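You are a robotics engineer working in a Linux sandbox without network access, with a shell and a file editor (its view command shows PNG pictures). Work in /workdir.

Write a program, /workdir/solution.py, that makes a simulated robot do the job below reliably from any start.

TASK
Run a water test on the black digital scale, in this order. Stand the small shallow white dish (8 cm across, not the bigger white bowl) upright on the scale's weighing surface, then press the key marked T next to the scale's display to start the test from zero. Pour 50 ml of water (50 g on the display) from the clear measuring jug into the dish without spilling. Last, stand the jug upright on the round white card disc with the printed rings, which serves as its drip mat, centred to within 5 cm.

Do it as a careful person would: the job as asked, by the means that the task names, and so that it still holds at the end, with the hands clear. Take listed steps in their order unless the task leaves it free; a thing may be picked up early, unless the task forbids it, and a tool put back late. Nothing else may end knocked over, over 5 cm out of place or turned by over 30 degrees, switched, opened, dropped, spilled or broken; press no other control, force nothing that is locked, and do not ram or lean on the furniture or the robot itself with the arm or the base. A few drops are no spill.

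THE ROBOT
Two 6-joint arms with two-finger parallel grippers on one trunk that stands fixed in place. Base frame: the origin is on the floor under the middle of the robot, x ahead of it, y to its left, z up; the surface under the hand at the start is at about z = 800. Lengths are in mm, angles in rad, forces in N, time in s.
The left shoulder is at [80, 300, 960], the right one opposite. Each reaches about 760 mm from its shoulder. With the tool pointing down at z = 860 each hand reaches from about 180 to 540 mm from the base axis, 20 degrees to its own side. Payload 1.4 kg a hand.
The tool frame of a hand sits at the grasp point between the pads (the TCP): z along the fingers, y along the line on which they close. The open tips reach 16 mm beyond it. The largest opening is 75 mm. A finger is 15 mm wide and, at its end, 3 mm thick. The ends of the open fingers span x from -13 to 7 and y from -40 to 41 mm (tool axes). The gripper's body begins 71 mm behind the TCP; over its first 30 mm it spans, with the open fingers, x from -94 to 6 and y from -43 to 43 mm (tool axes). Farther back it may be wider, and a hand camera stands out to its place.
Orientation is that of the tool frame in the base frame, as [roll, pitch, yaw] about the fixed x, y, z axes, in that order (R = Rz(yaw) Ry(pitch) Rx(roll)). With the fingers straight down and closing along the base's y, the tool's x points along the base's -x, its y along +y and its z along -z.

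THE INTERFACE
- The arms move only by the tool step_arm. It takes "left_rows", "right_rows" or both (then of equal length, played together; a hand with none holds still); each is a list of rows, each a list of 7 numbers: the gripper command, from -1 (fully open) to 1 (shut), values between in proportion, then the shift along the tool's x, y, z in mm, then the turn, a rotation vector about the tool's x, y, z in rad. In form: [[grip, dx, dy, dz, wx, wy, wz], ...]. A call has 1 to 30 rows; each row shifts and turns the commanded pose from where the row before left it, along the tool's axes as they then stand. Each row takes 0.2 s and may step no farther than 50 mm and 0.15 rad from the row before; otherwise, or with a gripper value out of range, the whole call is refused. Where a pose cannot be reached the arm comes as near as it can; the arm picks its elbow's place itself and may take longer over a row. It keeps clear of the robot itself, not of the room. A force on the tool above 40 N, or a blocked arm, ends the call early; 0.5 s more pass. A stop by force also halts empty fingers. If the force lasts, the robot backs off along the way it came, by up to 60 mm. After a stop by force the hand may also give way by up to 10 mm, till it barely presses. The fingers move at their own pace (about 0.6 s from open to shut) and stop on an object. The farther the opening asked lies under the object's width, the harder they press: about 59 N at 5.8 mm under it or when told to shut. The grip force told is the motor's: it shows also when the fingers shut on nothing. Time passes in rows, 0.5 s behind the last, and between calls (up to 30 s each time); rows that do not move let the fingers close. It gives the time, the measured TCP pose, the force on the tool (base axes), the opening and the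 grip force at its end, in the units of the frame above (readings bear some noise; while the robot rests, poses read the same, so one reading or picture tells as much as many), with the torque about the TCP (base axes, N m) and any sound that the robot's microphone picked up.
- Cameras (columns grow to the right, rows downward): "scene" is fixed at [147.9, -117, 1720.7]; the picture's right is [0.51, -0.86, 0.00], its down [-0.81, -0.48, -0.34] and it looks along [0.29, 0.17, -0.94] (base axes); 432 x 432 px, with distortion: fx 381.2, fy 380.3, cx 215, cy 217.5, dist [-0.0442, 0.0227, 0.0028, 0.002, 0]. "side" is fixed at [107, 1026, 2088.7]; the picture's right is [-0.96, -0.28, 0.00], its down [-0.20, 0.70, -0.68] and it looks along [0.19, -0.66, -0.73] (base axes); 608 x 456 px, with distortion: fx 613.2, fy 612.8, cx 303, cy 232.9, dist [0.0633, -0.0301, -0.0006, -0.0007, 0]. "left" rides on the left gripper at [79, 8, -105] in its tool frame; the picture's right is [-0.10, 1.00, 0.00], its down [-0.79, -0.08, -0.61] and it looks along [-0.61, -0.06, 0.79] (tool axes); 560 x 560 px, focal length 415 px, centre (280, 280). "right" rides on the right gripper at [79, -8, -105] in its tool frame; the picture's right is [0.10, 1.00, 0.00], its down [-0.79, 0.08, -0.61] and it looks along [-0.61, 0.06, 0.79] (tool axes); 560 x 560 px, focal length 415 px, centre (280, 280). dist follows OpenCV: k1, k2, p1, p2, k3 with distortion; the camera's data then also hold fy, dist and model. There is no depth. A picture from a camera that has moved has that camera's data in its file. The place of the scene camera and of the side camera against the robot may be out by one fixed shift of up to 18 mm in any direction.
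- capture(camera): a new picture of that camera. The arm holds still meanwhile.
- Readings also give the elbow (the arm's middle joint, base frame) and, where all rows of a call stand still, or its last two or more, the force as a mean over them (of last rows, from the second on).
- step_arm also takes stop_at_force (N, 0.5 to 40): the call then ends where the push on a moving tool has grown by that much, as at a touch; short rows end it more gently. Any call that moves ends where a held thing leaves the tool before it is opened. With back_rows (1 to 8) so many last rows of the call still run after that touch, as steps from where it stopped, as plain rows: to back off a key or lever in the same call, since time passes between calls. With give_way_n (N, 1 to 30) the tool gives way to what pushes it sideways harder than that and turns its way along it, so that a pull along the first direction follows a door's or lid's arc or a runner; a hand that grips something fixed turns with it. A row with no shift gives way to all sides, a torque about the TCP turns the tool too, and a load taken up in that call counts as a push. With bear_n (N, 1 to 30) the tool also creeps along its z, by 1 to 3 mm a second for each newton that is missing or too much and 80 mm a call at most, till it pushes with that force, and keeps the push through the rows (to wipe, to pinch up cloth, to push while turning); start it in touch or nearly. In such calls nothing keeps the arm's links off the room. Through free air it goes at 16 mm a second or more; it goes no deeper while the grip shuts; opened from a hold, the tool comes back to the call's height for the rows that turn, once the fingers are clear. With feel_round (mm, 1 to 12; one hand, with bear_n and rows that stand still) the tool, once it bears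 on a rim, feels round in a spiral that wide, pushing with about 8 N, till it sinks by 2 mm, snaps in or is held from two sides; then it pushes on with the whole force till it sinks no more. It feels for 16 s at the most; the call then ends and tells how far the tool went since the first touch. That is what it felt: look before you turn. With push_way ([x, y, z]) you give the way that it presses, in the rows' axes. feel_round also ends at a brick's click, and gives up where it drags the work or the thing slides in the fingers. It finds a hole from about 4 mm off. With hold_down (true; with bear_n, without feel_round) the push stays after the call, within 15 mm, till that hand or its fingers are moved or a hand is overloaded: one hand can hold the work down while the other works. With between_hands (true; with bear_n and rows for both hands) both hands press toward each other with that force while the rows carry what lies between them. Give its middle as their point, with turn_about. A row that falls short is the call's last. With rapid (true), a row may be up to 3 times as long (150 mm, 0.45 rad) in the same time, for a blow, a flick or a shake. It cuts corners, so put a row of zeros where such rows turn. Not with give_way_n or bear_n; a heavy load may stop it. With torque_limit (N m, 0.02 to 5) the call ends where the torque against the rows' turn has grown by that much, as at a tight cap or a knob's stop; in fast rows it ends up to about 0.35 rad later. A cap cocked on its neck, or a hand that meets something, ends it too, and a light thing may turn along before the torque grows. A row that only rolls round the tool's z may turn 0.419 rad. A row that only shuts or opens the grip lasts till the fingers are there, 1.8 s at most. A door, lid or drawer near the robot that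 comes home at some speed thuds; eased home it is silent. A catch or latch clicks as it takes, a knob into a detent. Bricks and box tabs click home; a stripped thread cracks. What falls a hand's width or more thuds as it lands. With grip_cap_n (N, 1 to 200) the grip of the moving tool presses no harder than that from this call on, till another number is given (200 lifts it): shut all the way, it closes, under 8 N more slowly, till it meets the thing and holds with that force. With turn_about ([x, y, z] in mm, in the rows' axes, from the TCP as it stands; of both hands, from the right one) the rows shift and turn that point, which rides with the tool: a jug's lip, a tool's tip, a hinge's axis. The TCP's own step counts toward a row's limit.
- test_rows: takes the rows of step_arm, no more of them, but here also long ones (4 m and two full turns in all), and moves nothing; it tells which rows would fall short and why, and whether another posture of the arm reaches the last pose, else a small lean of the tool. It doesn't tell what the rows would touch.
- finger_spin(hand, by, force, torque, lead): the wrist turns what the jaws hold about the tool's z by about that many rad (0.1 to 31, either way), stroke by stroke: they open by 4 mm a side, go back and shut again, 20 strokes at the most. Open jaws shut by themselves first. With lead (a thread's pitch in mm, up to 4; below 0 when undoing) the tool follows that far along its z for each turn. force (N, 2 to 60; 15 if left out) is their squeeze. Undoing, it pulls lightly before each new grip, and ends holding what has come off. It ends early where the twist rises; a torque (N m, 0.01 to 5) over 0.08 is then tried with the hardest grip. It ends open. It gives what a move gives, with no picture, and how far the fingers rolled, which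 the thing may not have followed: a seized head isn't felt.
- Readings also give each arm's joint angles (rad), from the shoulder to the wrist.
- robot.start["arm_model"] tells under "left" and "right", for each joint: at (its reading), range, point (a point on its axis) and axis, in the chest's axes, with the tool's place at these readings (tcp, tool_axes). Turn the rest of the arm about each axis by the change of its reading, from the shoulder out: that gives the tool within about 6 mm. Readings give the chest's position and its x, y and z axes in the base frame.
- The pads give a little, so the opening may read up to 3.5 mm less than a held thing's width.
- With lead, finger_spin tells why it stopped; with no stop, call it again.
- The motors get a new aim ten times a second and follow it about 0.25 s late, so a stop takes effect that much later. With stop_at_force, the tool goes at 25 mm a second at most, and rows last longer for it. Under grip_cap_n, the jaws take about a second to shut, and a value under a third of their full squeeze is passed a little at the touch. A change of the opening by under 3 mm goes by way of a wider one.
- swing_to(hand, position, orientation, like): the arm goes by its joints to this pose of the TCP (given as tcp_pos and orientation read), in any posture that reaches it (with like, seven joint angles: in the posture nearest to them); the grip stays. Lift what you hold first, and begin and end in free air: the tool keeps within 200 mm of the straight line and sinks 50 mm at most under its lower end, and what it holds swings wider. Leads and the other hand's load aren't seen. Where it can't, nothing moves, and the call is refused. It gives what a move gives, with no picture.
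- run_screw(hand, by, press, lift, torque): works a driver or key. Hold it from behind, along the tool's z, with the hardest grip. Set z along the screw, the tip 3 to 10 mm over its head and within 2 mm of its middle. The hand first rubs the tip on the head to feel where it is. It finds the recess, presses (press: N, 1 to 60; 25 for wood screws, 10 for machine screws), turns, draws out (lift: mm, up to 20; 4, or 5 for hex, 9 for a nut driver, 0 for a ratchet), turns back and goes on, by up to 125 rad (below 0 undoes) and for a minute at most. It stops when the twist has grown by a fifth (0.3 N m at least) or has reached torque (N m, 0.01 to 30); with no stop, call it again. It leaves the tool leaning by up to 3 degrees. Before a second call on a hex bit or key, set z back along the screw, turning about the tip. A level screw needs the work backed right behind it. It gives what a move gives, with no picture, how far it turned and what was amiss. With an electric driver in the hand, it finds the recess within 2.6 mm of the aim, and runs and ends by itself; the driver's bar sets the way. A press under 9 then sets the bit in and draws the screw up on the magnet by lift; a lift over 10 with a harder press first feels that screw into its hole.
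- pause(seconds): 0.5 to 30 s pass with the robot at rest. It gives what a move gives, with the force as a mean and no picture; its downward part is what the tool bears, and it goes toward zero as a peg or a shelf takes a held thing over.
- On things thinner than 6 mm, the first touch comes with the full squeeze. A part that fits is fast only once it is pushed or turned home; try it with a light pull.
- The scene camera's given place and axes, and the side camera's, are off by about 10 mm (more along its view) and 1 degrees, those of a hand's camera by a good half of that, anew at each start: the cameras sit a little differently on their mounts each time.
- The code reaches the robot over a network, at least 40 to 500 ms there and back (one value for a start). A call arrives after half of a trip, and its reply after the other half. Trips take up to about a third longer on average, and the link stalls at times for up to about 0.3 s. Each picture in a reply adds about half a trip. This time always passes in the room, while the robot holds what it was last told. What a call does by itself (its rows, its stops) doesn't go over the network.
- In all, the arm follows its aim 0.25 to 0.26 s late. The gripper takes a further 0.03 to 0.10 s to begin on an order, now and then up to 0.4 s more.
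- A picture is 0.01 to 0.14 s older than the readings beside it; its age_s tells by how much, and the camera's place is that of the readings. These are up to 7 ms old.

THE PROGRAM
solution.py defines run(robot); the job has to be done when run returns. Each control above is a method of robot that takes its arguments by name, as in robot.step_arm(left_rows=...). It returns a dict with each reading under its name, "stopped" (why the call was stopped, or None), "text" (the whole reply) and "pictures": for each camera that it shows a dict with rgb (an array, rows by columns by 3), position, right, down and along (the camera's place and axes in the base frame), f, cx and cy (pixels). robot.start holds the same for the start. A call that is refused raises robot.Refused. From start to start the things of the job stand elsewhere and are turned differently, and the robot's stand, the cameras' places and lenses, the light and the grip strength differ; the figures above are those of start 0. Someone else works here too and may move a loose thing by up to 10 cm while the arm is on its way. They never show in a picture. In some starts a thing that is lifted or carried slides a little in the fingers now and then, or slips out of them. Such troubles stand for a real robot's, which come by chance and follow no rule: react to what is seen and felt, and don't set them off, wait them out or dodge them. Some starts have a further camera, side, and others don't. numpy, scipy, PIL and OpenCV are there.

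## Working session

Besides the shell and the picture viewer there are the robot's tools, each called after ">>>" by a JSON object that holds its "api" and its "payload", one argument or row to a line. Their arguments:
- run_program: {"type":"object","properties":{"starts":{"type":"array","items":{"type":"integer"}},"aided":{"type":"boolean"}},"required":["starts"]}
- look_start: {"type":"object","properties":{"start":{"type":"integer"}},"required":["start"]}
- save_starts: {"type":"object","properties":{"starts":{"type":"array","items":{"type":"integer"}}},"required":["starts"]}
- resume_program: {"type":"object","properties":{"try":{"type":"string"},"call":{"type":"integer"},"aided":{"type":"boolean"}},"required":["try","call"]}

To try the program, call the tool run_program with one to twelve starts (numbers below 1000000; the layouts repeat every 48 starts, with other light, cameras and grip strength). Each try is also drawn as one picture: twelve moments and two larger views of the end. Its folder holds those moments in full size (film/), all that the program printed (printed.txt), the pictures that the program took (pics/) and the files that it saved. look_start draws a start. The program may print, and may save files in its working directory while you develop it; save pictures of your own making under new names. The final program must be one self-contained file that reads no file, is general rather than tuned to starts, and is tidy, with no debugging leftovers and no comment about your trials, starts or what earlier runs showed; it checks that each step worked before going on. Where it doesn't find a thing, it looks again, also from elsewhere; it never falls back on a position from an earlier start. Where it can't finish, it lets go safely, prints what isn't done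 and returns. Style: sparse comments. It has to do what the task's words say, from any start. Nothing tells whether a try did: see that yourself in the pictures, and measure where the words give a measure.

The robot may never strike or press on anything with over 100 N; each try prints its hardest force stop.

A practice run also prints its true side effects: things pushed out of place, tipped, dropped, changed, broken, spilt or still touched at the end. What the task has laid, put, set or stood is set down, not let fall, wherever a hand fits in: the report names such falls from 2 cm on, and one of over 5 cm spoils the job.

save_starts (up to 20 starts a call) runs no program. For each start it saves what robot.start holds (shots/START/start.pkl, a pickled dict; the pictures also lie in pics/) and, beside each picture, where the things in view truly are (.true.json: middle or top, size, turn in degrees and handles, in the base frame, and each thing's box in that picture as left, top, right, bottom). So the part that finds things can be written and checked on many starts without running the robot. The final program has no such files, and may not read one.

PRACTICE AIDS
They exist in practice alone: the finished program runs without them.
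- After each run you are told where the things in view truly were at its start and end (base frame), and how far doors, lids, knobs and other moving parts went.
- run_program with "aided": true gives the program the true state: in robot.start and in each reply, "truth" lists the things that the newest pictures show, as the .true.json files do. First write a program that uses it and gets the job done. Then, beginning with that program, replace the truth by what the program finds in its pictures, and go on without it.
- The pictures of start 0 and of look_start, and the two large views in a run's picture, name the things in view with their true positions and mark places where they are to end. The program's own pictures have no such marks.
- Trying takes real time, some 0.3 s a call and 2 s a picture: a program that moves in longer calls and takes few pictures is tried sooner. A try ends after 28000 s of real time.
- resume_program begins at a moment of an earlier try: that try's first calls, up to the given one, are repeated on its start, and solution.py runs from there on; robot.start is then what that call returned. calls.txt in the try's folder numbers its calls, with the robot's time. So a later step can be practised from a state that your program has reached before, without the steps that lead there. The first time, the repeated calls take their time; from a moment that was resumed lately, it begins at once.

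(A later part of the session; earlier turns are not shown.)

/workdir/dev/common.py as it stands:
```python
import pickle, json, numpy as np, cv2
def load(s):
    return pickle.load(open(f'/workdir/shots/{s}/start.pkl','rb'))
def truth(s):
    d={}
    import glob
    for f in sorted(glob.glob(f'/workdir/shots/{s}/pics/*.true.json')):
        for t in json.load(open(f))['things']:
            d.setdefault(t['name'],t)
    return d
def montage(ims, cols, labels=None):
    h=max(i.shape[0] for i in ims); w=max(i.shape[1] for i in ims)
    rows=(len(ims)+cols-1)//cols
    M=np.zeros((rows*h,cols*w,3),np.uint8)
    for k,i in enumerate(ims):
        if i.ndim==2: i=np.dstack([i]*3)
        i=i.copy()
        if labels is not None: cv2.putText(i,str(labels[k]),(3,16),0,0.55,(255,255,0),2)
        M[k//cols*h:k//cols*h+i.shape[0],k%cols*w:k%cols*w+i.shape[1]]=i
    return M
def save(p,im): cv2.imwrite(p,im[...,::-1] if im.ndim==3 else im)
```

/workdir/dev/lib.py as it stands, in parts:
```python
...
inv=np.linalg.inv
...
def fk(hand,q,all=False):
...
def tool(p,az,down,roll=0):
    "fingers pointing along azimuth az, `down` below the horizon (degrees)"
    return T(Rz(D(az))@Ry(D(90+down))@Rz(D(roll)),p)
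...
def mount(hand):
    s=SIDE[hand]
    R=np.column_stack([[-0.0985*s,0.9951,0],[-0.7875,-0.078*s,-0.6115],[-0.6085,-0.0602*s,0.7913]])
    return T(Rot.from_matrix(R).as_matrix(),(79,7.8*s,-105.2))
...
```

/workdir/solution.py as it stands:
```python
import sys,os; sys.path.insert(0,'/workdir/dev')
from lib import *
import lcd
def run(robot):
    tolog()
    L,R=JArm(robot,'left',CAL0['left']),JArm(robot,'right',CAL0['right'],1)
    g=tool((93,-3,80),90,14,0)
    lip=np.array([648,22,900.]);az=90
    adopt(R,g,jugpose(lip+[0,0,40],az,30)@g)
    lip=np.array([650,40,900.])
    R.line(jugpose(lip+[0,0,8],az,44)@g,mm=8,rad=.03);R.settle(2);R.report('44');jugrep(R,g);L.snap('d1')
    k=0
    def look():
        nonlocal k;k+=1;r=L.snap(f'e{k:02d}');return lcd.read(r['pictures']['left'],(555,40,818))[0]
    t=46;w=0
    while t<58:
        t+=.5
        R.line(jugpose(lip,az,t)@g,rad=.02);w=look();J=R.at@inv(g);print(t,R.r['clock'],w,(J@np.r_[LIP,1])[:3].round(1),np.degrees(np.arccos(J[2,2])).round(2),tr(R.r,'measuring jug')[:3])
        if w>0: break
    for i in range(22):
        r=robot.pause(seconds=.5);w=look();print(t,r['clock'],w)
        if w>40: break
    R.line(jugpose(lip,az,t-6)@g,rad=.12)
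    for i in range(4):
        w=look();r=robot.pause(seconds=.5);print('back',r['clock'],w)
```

View /workdir/dev/m.png

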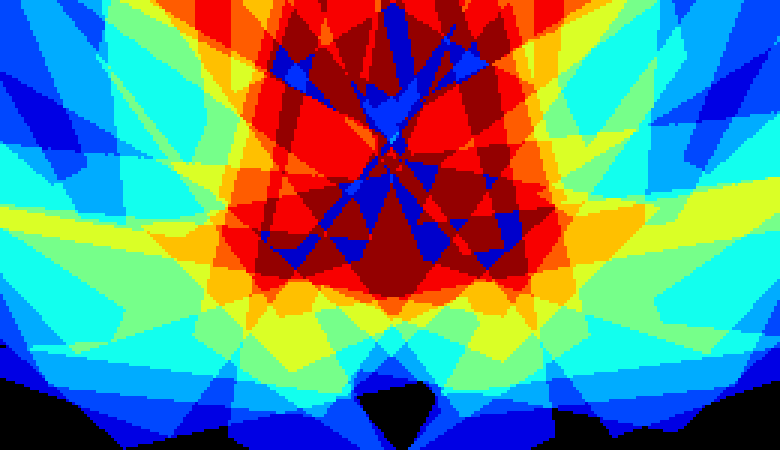

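```bash
mkdir -p /workdir/dev/parts; cd /workdir/dev/parts; cat > a_geometry.py <<'E'
"""Water test: stand the dish on the scale, tare, pour 50 g from the jug, stand the jug on its mat.

Lengths are in mm and poses are 4 x 4 matrices. The left arm handles the dish and the key and
watches the pour; the right arm handles the jug.
"""
import itertools
import time

import cv2
import numpy as np
from numpy.linalg import inv, norm
from scipy.optimize import least_squares
from scipy.spatial.transform import Rotation

TABLE = 800.0
X, Y, Z = 0, 1, 2


class Failure(Exception):
    """A step that cannot be completed."""


# ---------------------------------------------------------------- geometry

def shift(x=0.0, y=0.0, z=0.0):
    x, y, z = np.broadcast_arrays(x, y, z)
    pose = np.tile(np.eye(4), x.shape + (1, 1))
    pose[..., :3, 3] = np.stack([x, y, z], -1)
    return pose


def turn(axis, degrees):
    angle = np.radians(np.asarray(degrees, float))
    i, j = (axis + 1) % 3, (axis + 2) % 3
    pose = np.tile(np.eye(4), angle.shape + (1, 1))
    pose[..., i, i] = pose[..., j, j] = np.cos(angle)
    pose[..., j, i], pose[..., i, j] = np.sin(angle), -np.sin(angle)
    return pose


def twist(step):
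    """Pose from a shift and a rotation vector in degrees."""
    pose = shift(*step[:3])
    pose[:3, :3] = Rotation.from_rotvec(step[3:], degrees=True).as_matrix()
    return pose


def rotvec(pose):
    return Rotation.from_matrix(pose[..., :3, :3]).as_rotvec()


def origin(pose):
    return pose[..., :3, 3]


def heading(vector):
    return np.degrees(np.arctan2(vector[..., 1], vector[..., 0]))


def wrap(degrees):
    return (degrees + 180) % 360 - 180


def apply(pose, points):
    points = np.asarray(points, float)
    if points.ndim == 1:
        return pose[..., :3, :3] @ points + origin(pose)
    return points @ np.swapaxes(pose[..., :3, :3], -1, -2) + origin(pose)[..., None, :]


def pointing(azimuth, down, roll=0.0):
    """Tool orientation with the fingers toward an azimuth, `down` degrees below the horizon."""
    return turn(Z, azimuth) @ turn(Y, 90 + np.asarray(down)) @ turn(Z, roll)


def between(a, b, share):
    pose = a @ twist(np.r_[0, 0, 0, np.degrees(rotvec(inv(a) @ b)) * share])
    pose[:3, 3] = origin(a) + (origin(b) - origin(a)) * share
    return pose


def grid(*axes):
    return np.array(list(itertools.product(*axes)), float).T


def circle(radius, z, degrees=np.arange(0, 360, 10)):
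    angle = np.radians(degrees)
    return np.column_stack([radius * np.cos(angle), radius * np.sin(angle), z + 0 * angle])

E
cat > b_arm.py <<'E'

# ---------------------------------------------------------------- arms

SIDE = {"left": 1, "right": -1}
JOINT_AXES = [Z, Y, Y, Y, X, Z]
LINKS = [(20, 0, 0), (0, 0, 264), (-60, 0, 245), (0, 0, 74), (0, 0, 0), (44, 0, 166.3)]
JOINT_LOW = np.degrees([-2.58, -1.535, 0.035, -1.535, -1.535, -2.059])
JOINT_HIGH = np.degrees([2.58, 2.059, 3.054, 1.535, 1.535, 2.059])
JOINT_STIFFNESS = np.array([80, 80, 80, 10, 10, 10]) * 1000 * np.pi / 180  # N mm per degree
FULL_GAP = 75.0
TIP = 16.0


def shoulder(hand):
    return np.array([60.0, 300.0 * SIDE[hand], 960.0])


def chain(hand, joints):
    """Frames of the six joints, then of the tool."""
    pose, frames = shift(*shoulder(hand)), []
    for k, link in enumerate(LINKS):
        frames.append(pose @ turn(JOINT_AXES[k], joints[..., k]))
        pose = frames[-1] @ shift(*link)
    return frames + [pose]


def forward(hand, joints):
    return chain(hand, joints)[-1]


def solve(hand, pose):
    """Joint angles for tool poses, and the room left to the limits (below 0: out of reach)."""
    wrist = apply(pose, np.negative(LINKS[5])) - shoulder(hand)
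    yaw = heading(wrist)
    axes = turn(Z, -yaw) @ pose
    pitch = (np.arctan2(axes[..., 0, 2], axes[..., 2, 2]) + 0.6) % (2 * np.pi) - 0.6
    out = norm(wrist[..., :2], axis=-1) - LINKS[0][0] - LINKS[3][2] * np.sin(pitch)
    up = wrist[..., 2] - LINKS[3][2] * np.cos(pitch)
    upper, fore, span = LINKS[1][2], norm(LINKS[2]), np.hypot(out, up)
    bend = np.arccos(np.clip((span ** 2 - upper ** 2 - fore ** 2) / (2 * upper * fore), -1, 1))
    lift = np.arctan2(out, up) - np.arctan2(fore * np.sin(bend), upper + fore * np.cos(bend))
    elbow = bend - np.arctan2(LINKS[2][0], LINKS[2][2])
    joints = np.degrees(np.stack([
        np.radians(yaw), lift, elbow, pitch - lift - elbow,
        np.arcsin(np.clip(-axes[..., 1, 2], -1, 1)),
        np.arctan2(axes[..., 1, 0], axes[..., 1, 1])], -1))
    room = np.minimum(joints - JOINT_LOW, JOINT_HIGH - joints).min(-1)
    return joints, np.minimum(room, (upper + fore - span) / 2)


def hand_parts(gap):
    """Corners of the two fingers and of the gripper's body, in the tool frame."""
    outline = [(3, 17, 3), (-9, 17, 3), (3, -5, 7), (-29, -5, 7), (3, -20, 12), (-43, -20, 12),
               (3, -50, 30), (-72, -50, 30), (-95, -55, 12)]
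    finger = np.array([(x, gap / 2 + y, z) for x, z, thick in outline for y in (0, thick)])
    return finger, finger * [1, -1, 1], grid((-105, -50, 6), (-55, 0, 55), (-55, -90)).T


def arm_spheres(hand, pose, gap):
    """Centres and radii that outline the hand, its camera and the forearm."""
    corners = np.vstack(hand_parts(gap))
    bulk = np.array([(81, -8 * -SIDE[hand], -114, 16), (45, 0, -114, 10), (10, 0, -114, 12),
                     (-44, 0, -120, 32), (-44, 0, -166, 40), (-90, 0, -166, 40)], float)
    frames = chain(hand, solve(hand, pose)[0])
    forearm = apply(frames[2], np.linspace((-60, 0, 0), LINKS[2], 6))
    centres = np.concatenate([apply(pose, np.vstack([corners, bulk[:, :3]])), forearm], -2)
    return centres, np.r_[np.zeros(len(corners)), bulk[:, 3], np.full(6, 40.0)]


def camera_pose(picture):
    pose = shift(*picture["position"])
    axes = np.column_stack([picture[name] for name in ("right", "down", "along")])
    pose[:3, :3] = Rotation.from_matrix(axes).as_matrix()
    return pose


class Arm:
    """One arm. Poses are true ones: joint offsets, sag and friction are allowed for here."""

    def __init__(self, robot, hand):
        self.robot, self.hand, self.reply = robot, hand, robot.start
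        self.sent = self.aim = self.reading()
        self.given_mount = self.mount = inv(self.sent) @ camera_pose(robot.start["pictures"][hand])
        self.offset, self.trim = np.zeros(6), np.zeros(6)
        self.opening = FULL_GAP
        self.weight, self.weight_at = 0.0, np.zeros(3)

    def reading(self):
        pose = shift(*self.reply[self.hand + "_tcp_pos"])
        pose[:3, :3] = Rotation.from_euler("xyz", self.reply[self.hand + "_orientation"]).as_matrix()
        return pose

    @property
    def gap(self):
        return self.reply[self.hand + "_finger_gap"]

    @property
    def joints(self):
        return solve(self.hand, self.reading())[0] + self.offset

    @property
    def pose(self):
        return forward(self.hand, self.joints)

    def adopt(self, calibration):
        self.aim = forward(self.hand, solve(self.hand, self.aim)[0] + calibration[:6] - self.offset)
        self.offset, self.mount = calibration[:6], self.given_mount @ twist(calibration[6:])

    def command(self, pose, weight):
        joints = solve(self.hand, pose)[0]
        frames = chain(self.hand, joints)
        load = apply(frames[-1], self.weight_at)
        torque = [np.cross(load - origin(f), [0, 0, -weight]) @ f[:3, axis]
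                  for f, axis in zip(frames, JOINT_AXES)]
        joints = joints - self.offset - torque / JOINT_STIFFNESS + self.trim
        low = np.maximum(JOINT_LOW + 0.5, [-180, -180, 18, -180, -180, -180])
        return forward(self.hand, np.clip(joints, low, JOINT_HIGH - 0.5))

    def follow(self, poses, weight=None, **options):
        """Play one row a pose, easing the load over to `weight`. Returns why it stopped, if so."""
        weights = np.linspace(self.weight, self.weight if weight is None else weight, len(poses) + 1)
        rows = []
        for pose, load in zip(poses, weights[1:]):
            command = self.command(pose, load)
            step = inv(self.sent) @ command
            count = int(max(norm(origin(step)) / 48, norm(rotvec(step)) / 0.145)) + 1
            stations = [between(self.sent, command, k / count) for k in range(count + 1)]
            for step in inv(stations[:-1]) @ stations[1:]:
                rows.append([1 - 2 * self.opening / FULL_GAP, *origin(step).tolist(), *rotvec(step).tolist()])
            self.sent = command
        self.aim, self.weight = poses[-1], weights[-1]
        for first in range(0, len(rows), 30):
            self.reply = self.robot.step_arm(**{self.hand + "_rows": rows[first:first + 30]}, **options)
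            if self.reply["stopped"]:
                self.sent, self.aim, self.trim = self.reading(), self.pose, np.zeros(6)
                return self.reply["stopped"]
        return None

    def hold(self, rows=2, **options):
        return self.follow([self.aim] * rows, **options)

    def set_opening(self, opening, rows=4, **options):
        self.opening = opening
        return self.hold(rows, **options)

    def line(self, *targets, pace=25.0, **options):
        """Straight moves at `pace` mm a row."""
        stations, poses = [self.aim, *targets], []
        for a, b in zip(stations, stations[1:]):
            count = int(max(norm(origin(b) - origin(a)), 280 * norm(rotvec(inv(a) @ b))) / pace) + 1
            poses += [between(a, b, (k + 1) / count) for k in range(count)]
        return self.follow(poses, **options)

    def sweep(self, *stations):
        """Tool poses on the way through the stations, with the joints turning evenly."""
        poses = []
        for a, b in zip(stations, stations[1:]):
            start, end = solve(self.hand, a)[0], solve(self.hand, b)[0]
            count = int(np.max(np.abs(end - start) / [4, 4, 4, 6, 6, 7])) + 1
            poses += list(forward(self.hand, np.linspace(start, end, count + 1)[1:]))
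        return poses

    def correct(self):
        self.trim = np.clip(self.trim + 0.7 * (solve(self.hand, self.aim)[0] - self.joints), -3, 3)

    def settle(self, tolerance=1.5, tries=4):
        for _ in range(tries):
            if norm(origin(self.pose) - origin(self.aim)) < tolerance:
                break
            self.correct()
            self.hold(1)

    def raised(self, pose, height):
        """The pose at another height, leaning outward no more than the wrist needs."""
        outward = turn(Z, heading(origin(pose) - shoulder(self.hand)))
        options = outward @ turn(Y, -np.arange(0.0, 70.0, 2.0)) @ inv(outward) @ pose
        options[:, :3, 3] = *origin(pose)[:2], height
        room = solve(self.hand, options)[1]
        return options[np.argmax(np.minimum(room, 4))]

E
cat > z_run.py <<'E'

SURVEY = [(300, 290, 1060, 0, 78, 0), (330, 250, 1070, -35, 70, -85), (380, 270, 1060, -5, 62, -25),
          (470, 230, 1060, -25, 55, 10), (400, 150, 1050, -55, 62, -20), (430, 150, 1050, 0, 62, 100),
          (330, 170, 1060, -25, 72, 65)]
PARK = np.array([0, -45, 108, 78, 0, 0.0])
def survey_pose(hand, x, y, z, azimuth, down, roll):
    s = SIDE[hand]
    return shift(x, y * s, z) @ pointing(azimuth * s, down, roll * s)
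def run(robot):
    import pickle
    arms = {h: Arm(robot, h) for h in SIDE}
    for a in arms.values():
        if a.hand == 'left' and a.joints[0] > 5:
            a.follow(a.sweep(a.aim, forward(a.hand, a.joints * [0, 1, 1, 1, 1, 0])))
        z = origin(a.aim)[2]
        a.line(*[a.raised(a.aim, h) for h in np.linspace(z, 1040, 7)[1:]])
        a.follow(a.sweep(a.aim, forward(a.hand, PARK)))
    out = [robot.capture(camera='scene')]
    for a in arms.values():
        for s in SURVEY:
            a.follow(a.sweep(a.aim, survey_pose(a.hand, *s)));a.hold(2)
            r = robot.capture(camera=a.hand);r['reply'] = {k:v for k,v in a.reply.items()};r['aim']=a.aim;out.append(r)
        a.follow(a.sweep(a.aim, forward(a.hand, PARK)))
    pickle.dump((robot.start, out), open('survey.pkl', 'wb'))
E
cat a_geometry.py b_arm.py z_run.py > ../../solution.py; cd ..; python - <<'E'
import sys;sys.path.insert(0,'/workdir')
from solution import *
import lib
from common import load
q=np.array([10,20,80,30,-20,40.]);print(np.abs(forward('left',q)-lib.fk('left',np.radians(q))).max(),solve('left',forward('left',q)))
for s in SURVEY:
    P=survey_pose('left',*s);c,r=arm_spheres('left',P,75);print(solve('left',P)[0].round(),solve('left',P)[1].round(),(c[:,1]+r)[c[:,2]-r<1100].max().round(),(c[:,2]-r).min().round())
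P=forward('left',PARK);print(origin(P),(arm_spheres('left',P,75)[0][:,2]).min())
for s in(0,3,7,20):
  r=load(s)
  class Rb: start=r
  for h in SIDE: print((inv(lib.mount(h))@Arm(Rb,h).mount)[:3,3].round(2),np.degrees(rotvec(inv(lib.mount(h))@Arm(Rb,h).mount)).round(2),r['pictures'][h]['f'],r['pictures'][h].get('dist'))
E
```

```text
0.0 (array([ 10.,  20.,  80.,  30., -20.,  40.]), np.float64(41.91242147295668))
[-2. -6. 90. 83. -0. -2.] 5.0 340.0 1043.0
[  4.  -6.  92.  78.  12. -48.] 10.0 356.0 1040.0
[ -2.  -4.  92.  64.   2. -22.] 24.0 334.0 1036.0
[-8. 11. 78. 57.  9. 24.] 31.0 321.0 1040.0
[-18.  12.  77.  68.  16.  14.] 20.0 255.0 1027.0
[-34.  10.  84.  62. -15.  69.] 26.0 165.0 1016.0
[-34.  -3.  91.  75.  -3.  56.] 13.0 182.0 1032.0
[ 201.412  300.    1096.926] 1081.8265398585186
[-0.52 -0.8   0.39] [-0.03  0.13 -0.12] 415.2 None
[ 0.5   0.22 -1.  ] [ 0.03  0.05 -0.05] 415.2 None
[-0.47 -0.7   0.91] [-0.09 -0.04 -0.13] 415.2 None
[ 0.06  0.07 -1.34] [ 0.01 -0.1  -0.04] 415.2 None
[ 0.18 -1.    0.5 ] [ 0.05  0.03 -0.08] 415.2 None
[ 0.79  0.59 -1.1 ] [-0.03 -0.04 -0.06] 415.2 None
[ 0.58 -0.67  1.12] [ 0.    0.03 -0.02] 415.2 None
[-0.27  1.34 -0.83] [-0.03 -0.05  0.12] 415.2 None
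```

>>> {"api": "run_program", "payload": {
  "starts": [50,53,55,57,60,61,67,71,75,87,92,94],
  "aided": true
}}

```text
start 50: the program ran to its end; ended at 68 s after 49 calls; force stops 0; side effects: none; picture: runs/015_start50/film.png
truly, at the start (base frame, mm): dip dish middle [471.0, 299.0, 815.0], turned -52.0 degrees; kitchen scale pan top [608.0, 90.0, 818.0], turned -90.0 degrees; kitchen scale tare button middle [504.0, 35.0, 819.0], slid to -0.0 (shut 0.0, open 2.0); measuring jug middle [363.0, -81.0, 872.0], turned 126.0 degrees; braiding disc middle [582.0, -212.0, 801.0], turned -45.0 degrees; gift box lid middle [595.0, 305.0, 824.0], turned -86.0 degrees; gift box middle [595.0, 305.0, 815.0], turned -86.0 degrees; spray bottle middle [355.0, 575.0, 935.0], turned -180.0 degrees; silver bangle middle [595.0, 480.0, 804.0], turned -90.0 degrees; sponge middle [465.0, 575.0, 816.0]; kitchen scale middle [590.0, 90.0, 809.0], turned -90.0 degrees; resin pendant middle [663.0, 423.0, 803.0], turned -30.0 degrees; copper wire reel middle [690.0, 335.0, 810.0], turned -90.0 degrees; steel bench block middle [595.0, -520.0, 810.0], turned -85.0 degrees; silver ring middle [665.0, 480.0, 803.0], turned -90.0 degrees; bead bowl middle [745.0, -360.0, 826.0], turned -90.0 degrees
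truly, at the end (base frame, mm): dip dish middle [471.0, 299.0, 815.0], turned -52.0 degrees; kitchen scale pan top [608.0, 90.0, 818.0], turned -90.0 degrees; kitchen scale tare button middle [504.0, 35.0, 819.0], slid to -0.0 (shut 0.0, open 2.0); measuring jug middle [363.0, -81.0, 872.0], turned 126.0 degrees; braiding disc middle [582.0, -212.0, 801.0], turned -45.0 degrees; spray bottle middle [355.0, 575.0, 935.0], turned -180.0 degrees
truly, parts that move: kitchen scale tare button slides from 0 (shut) to 2 (open) mm: -0 at the start, -0 to -0 on the way, -0 at the end; spray bottle trigger turns from 0 (shut) to 20 (open) degrees: -0 at the start, -0 to -0 on the way, -0 at the end; tweezer leg turns from 0 (shut) to 8 (open) degrees: -0 at the start, -0 to -0 on the way, -0 at the end; dark bracelet last link turns from 0 (shut) to 100 (open) degrees: -0 at the start, -0 to -0 on the way, -0 at the end; eye pin bag zip turns from 0 (shut) to 80 (open) degrees: -0 at the start, -0 to -0 on the way, -0 at the end

start 53: the program ran to its end; ended at 88 s after 49 calls; force stops 0; side effects: none; picture: runs/015_start53/film.png
truly, at the start (base frame, mm): dip dish middle [414.0, 382.0, 815.0], turned -54.0 degrees; kitchen scale pan top [608.0, 140.0, 818.0], turned -90.0 degrees; kitchen scale tare button middle [504.0, 85.0, 819.0], slid to -0.0 (shut 0.0, open 2.0); measuring jug middle [387.0, -136.0, 872.0], turned -2.0 degrees; braiding disc middle [543.0, -207.0, 801.0], turned 5.0 degrees; gift box lid middle [595.0, 355.0, 824.0], turned -86.0 degrees; gift box middle [595.0, 355.0, 815.0], turned -86.0 degrees; kitchen scale middle [590.0, 140.0, 809.0], turned -90.0 degrees; steel bench block middle [595.0, -470.0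, 810.0], turned -85.0 degrees; copper wire reel middle [690.0, 385.0, 810.0], turned -90.0 degrees; silver bangle middle [595.0, 530.0, 804.0], turned -90.0 degrees; resin pendant middle [663.0, 473.0, 803.0], turned -30.0 degrees; copper blank middle [665.0, -475.0, 801.0], turned -90.0 degrees; spray bottle middle [355.0, 625.0, 935.0], turned -180.0 degrees; rubber stamp middle [590.0, -580.0, 839.0], turned -10.0 degrees; order card middle [435.0, -635.0, 800.0], turned -87.0 degrees
truly, at the end (base frame, mm): dip dish middle [414.0, 382.0, 815.0], turned -54.0 degrees; kitchen scale pan top [608.0, 140.0, 818.0], turned -90.0 degrees; kitchen scale tare button middle [504.0, 85.0, 819.0], slid to -0.0 (shut 0.0, open 2.0); measuring jug middle [387.0, -136.0, 872.0], turned -2.0 degrees; braiding disc middle [543.0, -207.0, 801.0], turned 5.0 degrees; spray bottle trigger middle [392.0, 625.0, 1025.0], turned to -0.0 degrees (shut 0.0, open 20.0); spray bottle middle [355.0, 625.0, 935.0], turned -180.0 degrees
truly, parts that move: kitchen scale tare button slides from 0 (shut) to 2 (open) mm: -0 at the start, -0 to -0 on the way, -0 at the end; spray bottle trigger turns from 0 (shut) to 20 (open) degrees: -0 at the start, -0 to -0 on the way, -0 at the end; tweezer leg turns from 0 (shut) to 8 (open) degrees: -0 at the start, -0 to -0 on the way, -0 at the end; eye pin bag zip turns from 0 (shut) to 80 (open) degrees: -0 at the start, -0 to -0 on the way, -0 at the end

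start 55: the program ran to its end; ended at 73 s after 49 calls; force stops 0; side effects: none; picture: runs/015_start55/film.png
truly, at the start (base frame, mm): dip dish middle [519.0, 234.0, 815.0], turned -76.0 degrees; kitchen scale pan top [708.0, -10.0, 818.0], turned -90.0 degrees; kitchen scale tare button middle [604.0, -65.0, 819.0], slid to -0.0 (shut 0.0, open 2.0); measuring jug middle [500.0, -213.0, 872.0], turned 159.0 degrees; braiding disc middle [755.0, -266.0, 801.0], turned 81.0 degrees; spray bottle middle [455.0, 475.0, 935.0], turned -180.0 degrees; spray bottle trigger middle [492.0, 475.0, 1025.0], turned to -0.0 degrees (shut 0.0, open 20.0); sponge middle [565.0, 475.0, 816.0]; silver bangle middle [695.0, 380.0, 804.0], turned -90.0 degrees; gift box lid middle [695.0, 205.0, 824.0], turned -86.0 degrees; gift box middle [695.0, 205.0, 815.0], turned -86.0 degrees; resin pendant middle [763.0, 323.0, 803.0], turned -30.0 degrees; silver ring middle [765.0, 380.0, 803.0], turned -90.0 degrees; copper wire reel middle [790.0, 235.0, 810.0], turned -90.0 degrees; kitchen scale middle [690.0, -10.0, 809.0], turned -90.0 degrees
truly, at the end (base frame, mm): dip dish middle [519.0, 234.0, 815.0], turned -76.0 degrees; kitchen scale pan top [708.0, -10.0, 818.0], turned -90.0 degrees; kitchen scale tare button middle [604.0, -65.0, 819.0], slid to -0.0 (shut 0.0, open 2.0); measuring jug middle [500.0, -213.0, 872.0], turned 159.0 degrees; braiding disc middle [755.0, -266.0, 801.0], turned 81.0 degrees; spray bottle trigger middle [492.0, 475.0, 1025.0], turned to -0.0 degrees (shut 0.0, open 20.0); spray bottle middle [455.0, 475.0, 935.0], turned -180.0 degrees
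truly, parts that move: kitchen scale tare button slides from 0 (shut) to 2 (open) mm: -0 at the start, -0 to -0 on the way, -0 at the end; spray bottle trigger turns from 0 (shut) to 20 (open) degrees: -0 at the start, -0 to -0 on the way, -0 at the end

start 57: the program ran to its end; ended at 72 s after 49 calls; force stops 0; side effects: none; picture: runs/015_start57/film.png
truly, at the start (base frame, mm): dip dish middle [396.0, 162.0, 815.0], turned -157.0 degrees; kitchen scale pan top [608.0, 90.0, 818.0], turned -90.0 degrees; kitchen scale tare button middle [504.0, 35.0, 819.0], slid to -0.0 (shut 0.0, open 2.0); measuring jug middle [432.0, -307.0, 872.0], turned -50.0 degrees; braiding disc middle [563.0, -108.0, 801.0], turned 149.0 degrees; gift box lid middle [595.0, 305.0, 824.0], turned -86.0 degrees; gift box middle [595.0, 305.0, 815.0], turned -86.0 degrees; eye pin middle [739.0, -144.0, 801.0], turned -90.0 degrees; eye pin middle [741.0, -148.0, 801.0], turned -88.0 degrees; eye pin middle [743.0, -154.0, 801.0], turned -87.0 degrees; eye pin middle [744.0, -159.0, 801.0], turned -90.0 degrees; spray bottle middle [355.0, 575.0, 935.0], turned -180.0 degrees; silver bangle middle [595.0, 480.0, 804.0], turned -90.0 degrees; crimp bead packet middle [745.0, -96.0, 802.0], turned -90.0 degrees; eye pin bag middle [768.0, -158.0, 801.0], turned -90.0 degrees; kitchen scale middle [590.0, 90.0, 809.0], turned -90.0 degrees
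truly, at the end (base frame, mm): dip dish middle [396.0, 162.0, 815.0], turned -157.0 degrees; kitchen scale pan top [608.0, 90.0, 818.0], turned -90.0 degrees; kitchen scale tare button middle [504.0, 35.0, 819.0], slid to -0.0 (shut 0.0, open 2.0); measuring jug middle [432.0, -307.0, 872.0], turned -50.0 degrees; braiding disc middle [563.0, -108.0, 801.0], turned 149.0 degrees; spray bottle trigger middle [392.0, 575.0, 1025.0], turned to -0.0 degrees (shut 0.0, open 20.0); spray bottle middle [355.0, 575.0, 935.0], turned -180.0 degrees
truly, parts that move: kitchen scale tare button slides from 0 (shut) to 2 (open) mm: -0 at the start, -0 to -0 on the way, -0 at the end; spray bottle trigger turns from 0 (shut) to 20 (open) degrees: -0 at the start, -0 to -0 on the way, -0 at the end; dark bracelet last link turns from 0 (shut) to 100 (open) degrees: -0 at the start, -0 to -0 on the way, -0 at the end; tweezer leg turns from 0 (shut) to 8 (open) degrees: -0 at the start, -0 to -0 on the way, -0 at the end; eye pin bag zip turns from 0 (shut) to 80 (open) degrees: -0 at the start, -0 to -0 on the way, -0 at the end; earring hook turns from 0 (shut) to 80 (open) degrees: 0 at the start, 0 to 0 on the way, 0 at the end

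start 60: the program ran to its end; ended at 74 s after 49 calls; force stops 0; side effects: none; picture: runs/015_start60/film.png
truly, at the start (base frame, mm): dip dish middle [459.0, 302.0, 815.0], turned 152.0 degrees; kitchen scale pan top [658.0, 40.0, 818.0], turned -90.0 degrees; kitchen scale tare button middle [554.0, -15.0, 819.0], slid to -0.0 (shut 0.0, open 2.0); measuring jug middle [484.0, -260.0, 872.0], turned -8.0 degrees; braiding disc middle [713.0, -109.0, 801.0], turned -83.0 degrees; spray bottle middle [405.0, 525.0, 935.0], turned -180.0 degrees; gift box lid middle [645.0, 255.0, 824.0], turned -86.0 degrees; gift box middle [645.0, 255.0, 815.0], turned -86.0 degrees; sponge middle [515.0, 525.0, 816.0]; spray bottle trigger middle [442.0, 525.0, 1025.0], turned to -0.0 degrees (shut 0.0, open 20.0); silver bangle middle [645.0, 430.0, 804.0], turned -90.0 degrees; resin pendant middle [713.0, 373.0, 803.0], turned -30.0 degrees; copper wire reel middle [740.0, 285.0, 810.0], turned -90.0 degrees; silver ring middle [715.0, 430.0, 803.0], turned -90.0 degrees; kitchen scale middle [640.0, 40.0, 809.0], turned -90.0 degrees
truly, at the end (base frame, mm): dip dish middle [459.0, 302.0, 815.0], turned 152.0 degrees; kitchen scale pan top [658.0, 40.0, 818.0], turned -90.0 degrees; kitchen scale tare button middle [554.0, -15.0, 819.0], slid to -0.0 (shut 0.0, open 2.0); measuring jug middle [484.0, -260.0, 872.0], turned -8.0 degrees; braiding disc middle [713.0, -109.0, 801.0], turned -83.0 degrees; spray bottle trigger middle [442.0, 525.0, 1025.0], turned to -0.0 degrees (shut 0.0, open 20.0); spray bottle middle [405.0, 525.0, 935.0], turned -180.0 degrees
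truly, parts that move: kitchen scale tare button slides from 0 (shut) to 2 (open) mm: -0 at the start, -0 to -0 on the way, -0 at the end; spray bottle trigger turns from 0 (shut) to 20 (open) degrees: -0 at the start, -0 to -0 on the way, -0 at the end

start 61: the program ran to its end; ended at 65 s after 49 calls; force stops 0; side effects: none; picture: runs/015_start61/film.png
truly, at the start (base frame, mm): dip dish middle [464.0, 293.0, 815.0], turned 136.0 degrees; kitchen scale pan top [708.0, 90.0, 818.0], turned -90.0 degrees; kitchen scale tare button middle [604.0, 35.0, 819.0], slid to -0.0 (shut 0.0, open 2.0); measuring jug middle [579.0, -193.0, 872.0], turned 82.0 degrees; braiding disc middle [705.0, -295.0, 801.0], turned -120.0 degrees; spray bottle middle [455.0, 575.0, 935.0], turned -180.0 degrees; gift box lid middle [695.0, 305.0, 824.0], turned -86.0 degrees; gift box middle [695.0, 305.0, 815.0], turned -86.0 degrees; spray bottle trigger middle [492.0, 575.0, 1025.0], turned to -0.0 degrees (shut 0.0, open 20.0); sponge middle [565.0, 575.0, 816.0]; silver bangle middle [695.0, 480.0, 804.0], turned -90.0 degrees; kitchen scale middle [690.0, 90.0, 809.0], turned -90.0 degrees; steel bench block middle [695.0, -520.0, 810.0], turned -85.0 degrees; resin pendant middle [763.0, 423.0, 803.0], turned -30.0 degrees; chasing hammer middle [423.0, -747.0, 812.0], turned 88.0 degrees; copper wire reel middle [790.0, 335.0, 810.0], turned -90.0 degrees
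truly, at the end (base frame, mm): dip dish middle [464.0, 293.0, 815.0], turned 136.0 degrees; kitchen scale pan top [708.0, 90.0, 818.0], turned -90.0 degrees; kitchen scale tare button middle [604.0, 35.0, 819.0], slid to -0.0 (shut 0.0, open 2.0); measuring jug middle [579.0, -193.0, 872.0], turned 82.0 degrees; braiding disc middle [705.0, -295.0, 801.0], turned -120.0 degrees; spray bottle trigger middle [492.0, 575.0, 1025.0], turned to -0.0 degrees (shut 0.0, open 20.0); spray bottle middle [455.0, 575.0, 935.0], turned -180.0 degrees
truly, parts that move: kitchen scale tare button slides from 0 (shut) to 2 (open) mm: -0 at the start, -0 to -0 on the way, -0 at the end; spray bottle trigger turns from 0 (shut) to 20 (open) degrees: -0 at the start, -0 to -0 on the way, -0 at the end

start 67: the program ran to its end; ended at 71 s after 49 calls; force stops 0; side effects: none; picture: runs/015_start67/film.png
truly, at the start (base frame, mm): dip dish middle [487.0, 257.0, 815.0], turned 84.0 degrees; kitchen scale pan top [608.0, 40.0, 818.0], turned -90.0 degrees; kitchen scale tare button middle [504.0, -15.0, 819.0], slid to -0.0 (shut 0.0, open 2.0); measuring jug middle [348.0, -255.0, 872.0], turned 168.0 degrees; braiding disc middle [632.0, -150.0, 801.0], turned -77.0 degrees; gift box lid middle [595.0, 255.0, 824.0], turned -86.0 degrees; gift box middle [595.0, 255.0, 815.0], turned -86.0 degrees; spray bottle middle [355.0, 525.0, 935.0], turned -180.0 degrees; sponge middle [465.0, 525.0, 816.0]; silver bangle middle [595.0, 430.0, 804.0], turned -90.0 degrees; eye pin middle [741.0, -198.0, 801.0], turned -88.0 degrees; eye pin middle [739.0, -194.0, 801.0], turned -90.0 degrees; eye pin middle [744.0, -209.0, 801.0], turned -90.0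 degrees; eye pin middle [743.0, -204.0, 801.0], turned -87.0 degrees; bead bowl middle [745.0, -410.0, 826.0], turned -90.0 degrees; resin pendant middle [663.0, 373.0, 803.0], turned -30.0 degrees
truly, at the end (base frame, mm): dip dish middle [487.0, 257.0, 815.0], turned 84.0 degrees; kitchen scale pan top [608.0, 40.0, 818.0], turned -90.0 degrees; kitchen scale tare button middle [504.0, -15.0, 819.0], slid to -0.0 (shut 0.0, open 2.0); measuring jug middle [348.0, -255.0, 872.0], turned 168.0 degrees; braiding disc middle [632.0, -150.0, 801.0], turned -77.0 degrees; spray bottle middle [355.0, 525.0, 935.0], turned -180.0 degrees
truly, parts that move: kitchen scale tare button slides from 0 (shut) to 2 (open) mm: -0 at the start, -0 to -0 on the way, -0 at the end; eye pin bag zip turns from 0 (shut) to 80 (open) degrees: -0 at the start, -0 to -0 on the way, -0 at the end; tweezer leg turns from 0 (shut) to 8 (open) degrees: -0 at the start, -0 to -0 on the way, -0 at the end; curing lamp key slides from 0 (shut) to 2 (open) mm: -0 at the start, -0 to -0 on the way, -0 at the end; dark bracelet last link turns from 0 (shut) to 100 (open) degrees: -0 at the start, -0 to -0 on the way, -0 at the end; earring hook turns from 0 (shut) to 80 (open) degrees: 0 at the start, 0 to 0 on the way, 0 at the end

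start 71: the program ran to its end; ended at 85 s after 49 calls; force stops 0; side effects: none; picture: runs/015_start71/film.png
truly, at the start (base frame, mm): dip dish middle [477.0, 258.0, 815.0], turned 9.0 degrees; kitchen scale pan top [708.0, 190.0, 818.0], turned -90.0 degrees; kitchen scale tare button middle [604.0, 135.0, 819.0], slid to -0.0 (shut 0.0, open 2.0); measuring jug middle [494.0, -212.0, 872.0], turned -90.0 degrees; braiding disc middle [689.0, -67.0, 801.0], turned -147.0 degrees; kitchen scale middle [690.0, 190.0, 809.0], turned -90.0 degrees; gift box lid middle [695.0, 405.0, 824.0], turned -86.0 degrees; chasing hammer middle [423.0, -647.0, 812.0], turned 88.0 degrees; gift box middle [695.0, 405.0, 815.0], turned -86.0 degrees; order card middle [535.0, -585.0, 800.0], turned -87.0 degrees; spray bottle middle [455.0, 675.0, 935.0], turned -180.0 degrees; steel bench block middle [695.0, -420.0, 810.0], turned -85.0 degrees; spray bottle trigger middle [492.0, 675.0, 1025.0], turned to -0.0 degrees (shut 0.0, open 20.0); silver bangle middle [695.0, 580.0, 804.0], turned -90.0 degrees; sponge middle [565.0, 675.0, 816.0]; copper wire reel middle [790.0, 435.0, 810.0], turned -90.0 degrees
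truly, at the end (base frame, mm): dip dish middle [477.0, 258.0, 815.0], turned 9.0 degrees; kitchen scale pan top [708.0, 190.0, 818.0], turned -90.0 degrees; kitchen scale tare button middle [604.0, 135.0, 819.0], slid to -0.0 (shut 0.0, open 2.0); measuring jug middle [494.0, -212.0, 872.0], turned -90.0 degrees; braiding disc middle [689.0, -67.0, 801.0], turned -147.0 degrees
truly, parts that move: kitchen scale tare button slides from 0 (shut) to 2 (open) mm: -0 at the start, -0 to -0 on the way, -0 at the end; spray bottle trigger turns from 0 (shut) to 20 (open) degrees: -0 at the start, -0 to -0 on the way, -0 at the end

start 75: the program ran to its end; ended at 67 s after 49 calls; force stops 0; side effects: none; picture: runs/015_start75/film.png
truly, at the start (base frame, mm): dip dish middle [382.0, 256.0, 815.0], turned -41.0 degrees; kitchen scale pan top [558.0, 90.0, 818.0], turned -90.0 degrees; kitchen scale tare button middle [454.0, 35.0, 819.0], slid to -0.0 (shut 0.0, open 2.0); measuring jug middle [307.0, -162.0, 872.0], turned -68.0 degrees; braiding disc middle [569.0, -202.0, 801.0], turned 146.0 degrees; gift box lid middle [545.0, 305.0, 824.0], turned -86.0 degrees; gift box middle [545.0, 305.0, 815.0], turned -86.0 degrees; silver bangle middle [545.0, 480.0, 804.0], turned -90.0 degrees; copper wire reel middle [640.0, 335.0, 810.0], turned -90.0 degrees; resin pendant middle [613.0, 423.0, 803.0], turned -30.0 degrees; kitchen scale middle [540.0, 90.0, 809.0], turned -90.0 degrees; steel bench block middle [545.0, -520.0, 810.0], turned -85.0 degrees; sponge middle [415.0, 575.0, 816.0]; spray bottle middle [305.0, 575.0, 935.0], turned -180.0 degrees; silver ring middle [615.0, 480.0, 803.0], turned -90.0 degrees; bead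 bowl middle [695.0, -360.0, 826.0], turned -90.0 degrees
truly, at the end (base frame, mm): dip dish middle [382.0, 256.0, 815.0], turned -41.0 degrees; kitchen scale pan top [558.0, 90.0, 818.0], turned -90.0 degrees; kitchen scale tare button middle [454.0, 35.0, 819.0], slid to -0.0 (shut 0.0, open 2.0); measuring jug middle [307.0, -162.0, 872.0], turned -68.0 degrees; braiding disc middle [569.0, -202.0, 801.0], turned 146.0 degrees; spray bottle middle [305.0, 575.0, 935.0], turned -180.0 degrees; gift box lid middle [545.0, 305.0, 824.0], turned -86.0 degrees
truly, parts that move: kitchen scale tare button slides from 0 (shut) to 2 (open) mm: -0 at the start, -0 to -0 on the way, -0 at the end; green bag zip turns from 0 (shut) to 80 (open) degrees: -0 at the start, -0 to -0 on the way, -0 at the end; tweezer leg turns from 0 (shut) to 8 (open) degrees: -0 at the start, -0 to -0 on the way, -0 at the end; dark bracelet last link turns from 0 (shut) to 100 (open) degrees: -0 at the start, -0 to -0 on the way, -0 at the end; eye pin bag zip turns from 0 (shut) to 80 (open) degrees: -0 at the start, -0 to -0 on the way, -0 at the end

start 87: the program ran to its end; ended at 77 s after 50 calls; force stops 0; side effects: none; picture: runs/015_start87/film.png
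truly, at the start (base frame, mm): dip dish middle [476.0, 328.0, 815.0], turned -134.0 degrees; kitchen scale pan top [758.0, 140.0, 818.0], turned -90.0 degrees; kitchen scale tare button middle [654.0, 85.0, 819.0], slid to -0.0 (shut 0.0, open 2.0); measuring jug middle [492.0, -189.0, 872.0], turned -167.0 degrees; braiding disc middle [777.0, -80.0, 801.0], turned 13.0 degrees; spray bottle middle [505.0, 625.0, 935.0], turned -180.0 degrees; spray bottle trigger middle [542.0, 625.0, 1025.0], turned to -0.0 degrees (shut 0.0, open 20.0); sponge middle [615.0, 625.0, 816.0]; chasing hammer middle [473.0, -697.0, 812.0], turned 88.0 degrees
truly, at the end (base frame, mm): dip dish middle [476.0, 328.0, 815.0], turned -134.0 degrees; kitchen scale pan top [758.0, 140.0, 818.0], turned -90.0 degrees; kitchen scale tare button middle [654.0, 85.0, 819.0], slid to -0.0 (shut 0.0, open 2.0); measuring jug middle [492.0, -189.0, 872.0], turned -167.0 degrees; braiding disc middle [777.0, -80.0, 801.0], turned 13.0 degrees
truly, parts that move: kitchen scale tare button slides from 0 (shut) to 2 (open) mm: -0 at the start, -0 to -0 on the way, -0 at the end; spray bottle trigger turns from 0 (shut) to 20 (open) degrees: -0 at the start, -0 to -0 on the way, -0 at the end

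start 92: the program ran to its end; ended at 74 s after 49 calls; force stops 0; side effects: none; picture: runs/015_start92/film.png
truly, at the start (base frame, mm): dip dish middle [471.0, 298.0, 815.0], turned -53.0 degrees; kitchen scale pan top [658.0, 40.0, 818.0], turned -90.0 degrees; kitchen scale tare button middle [554.0, -15.0, 819.0], slid to -0.0 (shut 0.0, open 2.0); measuring jug middle [519.0, -203.0, 872.0], turned -173.0 degrees; braiding disc middle [664.0, -262.0, 801.0], turned -124.0 degrees; spray bottle middle [405.0, 525.0, 935.0], turned -180.0 degrees; gift box lid middle [645.0, 255.0, 824.0], turned -86.0 degrees; gift box middle [645.0, 255.0, 815.0], turned -86.0 degrees; sponge middle [515.0, 525.0, 816.0]; spray bottle trigger middle [442.0, 525.0, 1025.0], turned to -0.0 degrees (shut 0.0, open 20.0); silver bangle middle [645.0, 430.0, 804.0], turned -90.0 degrees; resin pendant middle [713.0, 373.0, 803.0], turned -30.0 degrees; copper wire reel middle [740.0, 285.0, 810.0], turned -90.0 degrees; silver ring middle [715.0, 430.0, 803.0], turned -90.0 degrees; kitchen scale middle [640.0, 40.0, 809.0], turned -90.0 degrees
truly, at the end (base frame, mm): dip dish middle [471.0, 298.0, 815.0], turned -53.0 degrees; kitchen scale pan top [658.0, 40.0, 818.0], turned -90.0 degrees; kitchen scale tare button middle [554.0, -15.0, 819.0], slid to -0.0 (shut 0.0, open 2.0); measuring jug middle [519.0, -203.0, 872.0], turned -173.0 degrees; braiding disc middle [664.0, -262.0, 801.0], turned -124.0 degrees; spray bottle trigger middle [442.0, 525.0, 1025.0], turned to -0.0 degrees (shut 0.0, open 20.0); spray bottle middle [405.0, 525.0, 935.0], turned -180.0 degrees
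truly, parts that move: kitchen scale tare button slides from 0 (shut) to 2 (open) mm: -0 at the start, -0 to -0 on the way, -0 at the end; spray bottle trigger turns from 0 (shut) to 20 (open) degrees: -0 at the start, -0 to -0 on the way, -0 at the end

start 94: the program ran to its end; ended at 78 s after 49 calls; force stops 0; side effects: none; picture: runs/015_start94/film.png
truly, at the start (base frame, mm): dip dish middle [451.0, 176.0, 815.0], turned -108.0 degrees; kitchen scale pan top [658.0, -60.0, 818.0], turned -90.0 degrees; kitchen scale tare button middle [554.0, -115.0, 819.0], slid to -0.0 (shut 0.0, open 2.0); measuring jug middle [400.0, -222.0, 872.0], turned 24.0 degrees; braiding disc middle [681.0, -254.0, 801.0], turned -128.0 degrees; spray bottle middle [405.0, 425.0, 935.0], turned -180.0 degrees; sponge middle [515.0, 425.0, 816.0]; spray bottle trigger middle [442.0, 425.0, 1025.0], turned to -0.0 degrees (shut 0.0, open 20.0); silver bangle middle [645.0, 330.0, 804.0], turned -90.0 degrees; kitchen scale middle [640.0, -60.0, 809.0], turned -90.0 degrees; gift box lid middle [645.0, 155.0, 824.0], turned -86.0 degrees; gift box middle [645.0, 155.0, 815.0], turned -86.0 degrees; crimp bead packet middle [795.0, -246.0, 802.0], turned -90.0 degrees; resin pendant middle [713.0, 273.0, 803.0], turned -30.0 degrees; eye pin bag middle [818.0, -308.0, 801.0], turned -90.0 degrees; silver ring middle [715.0, 330.0, 803.0], turned -90.0 degrees
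truly, at the end (base frame, mm): dip dish middle [451.0, 176.0, 815.0], turned -108.0 degrees; kitchen scale pan top [658.0, -60.0, 818.0], turned -90.0 degrees; kitchen scale tare button middle [554.0, -115.0, 819.0], slid to -0.0 (shut 0.0, open 2.0); measuring jug middle [400.0, -222.0, 872.0], turned 24.0 degrees; braiding disc middle [681.0, -254.0, 801.0], turned -128.0 degrees; spray bottle trigger middle [442.0, 425.0, 1025.0], turned to -0.0 degrees (shut 0.0, open 20.0); spray bottle middle [405.0, 425.0, 935.0], turned -180.0 degrees; sponge middle [515.0, 425.0, 816.0]
truly, parts that move: kitchen scale tare button slides from 0 (shut) to 2 (open) mm: -0 at the start, -0 to -0 on the way, -0 at the end; spray bottle trigger turns from 0 (shut) to 20 (open) degrees: -0 at the start, -0 to -0 on the way, -0 at the end; dark bracelet last link turns from 0 (shut) to 100 (open) degrees: -0 at the start, -0 to -0 on the way, -0 at the end; earring hook turns from 0 (shut) to 80 (open) degrees: 0 at the start, 0 to 0 on the way, 0 at the end
```

```bash
cd /workdir/dev; cat > sv.py <<'E'
import pickle,glob,numpy as np
from common import save,montage
STARTS=[50,53,55,57,60,61,67,71,75,87,92,94]
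def survey(s): return pickle.load(open(f'/workdir/runs/015_start{s}/survey.pkl','rb'))
def rgb(r): return list(r['pictures'].values())[0]['rgb']
E
python - <<'E'
from sv import *
import cv2
ims=[cv2.resize(rgb(survey(s)[1][k]),(400,400),interpolation=cv2.INTER_AREA) for s,k in zip(STARTS,[8,9,10,8,10,11,9,14,12,4,3,2])]
ims+=[cv2.resize(rgb(survey(s)[1][k]),(400,400),interpolation=cv2.INTER_AREA) for s,k in zip(STARTS[:3],[1,5,6])]
save('m.png',montage(ims,5,STARTS+STARTS[:3]))
E
```

```text
(no output)
```

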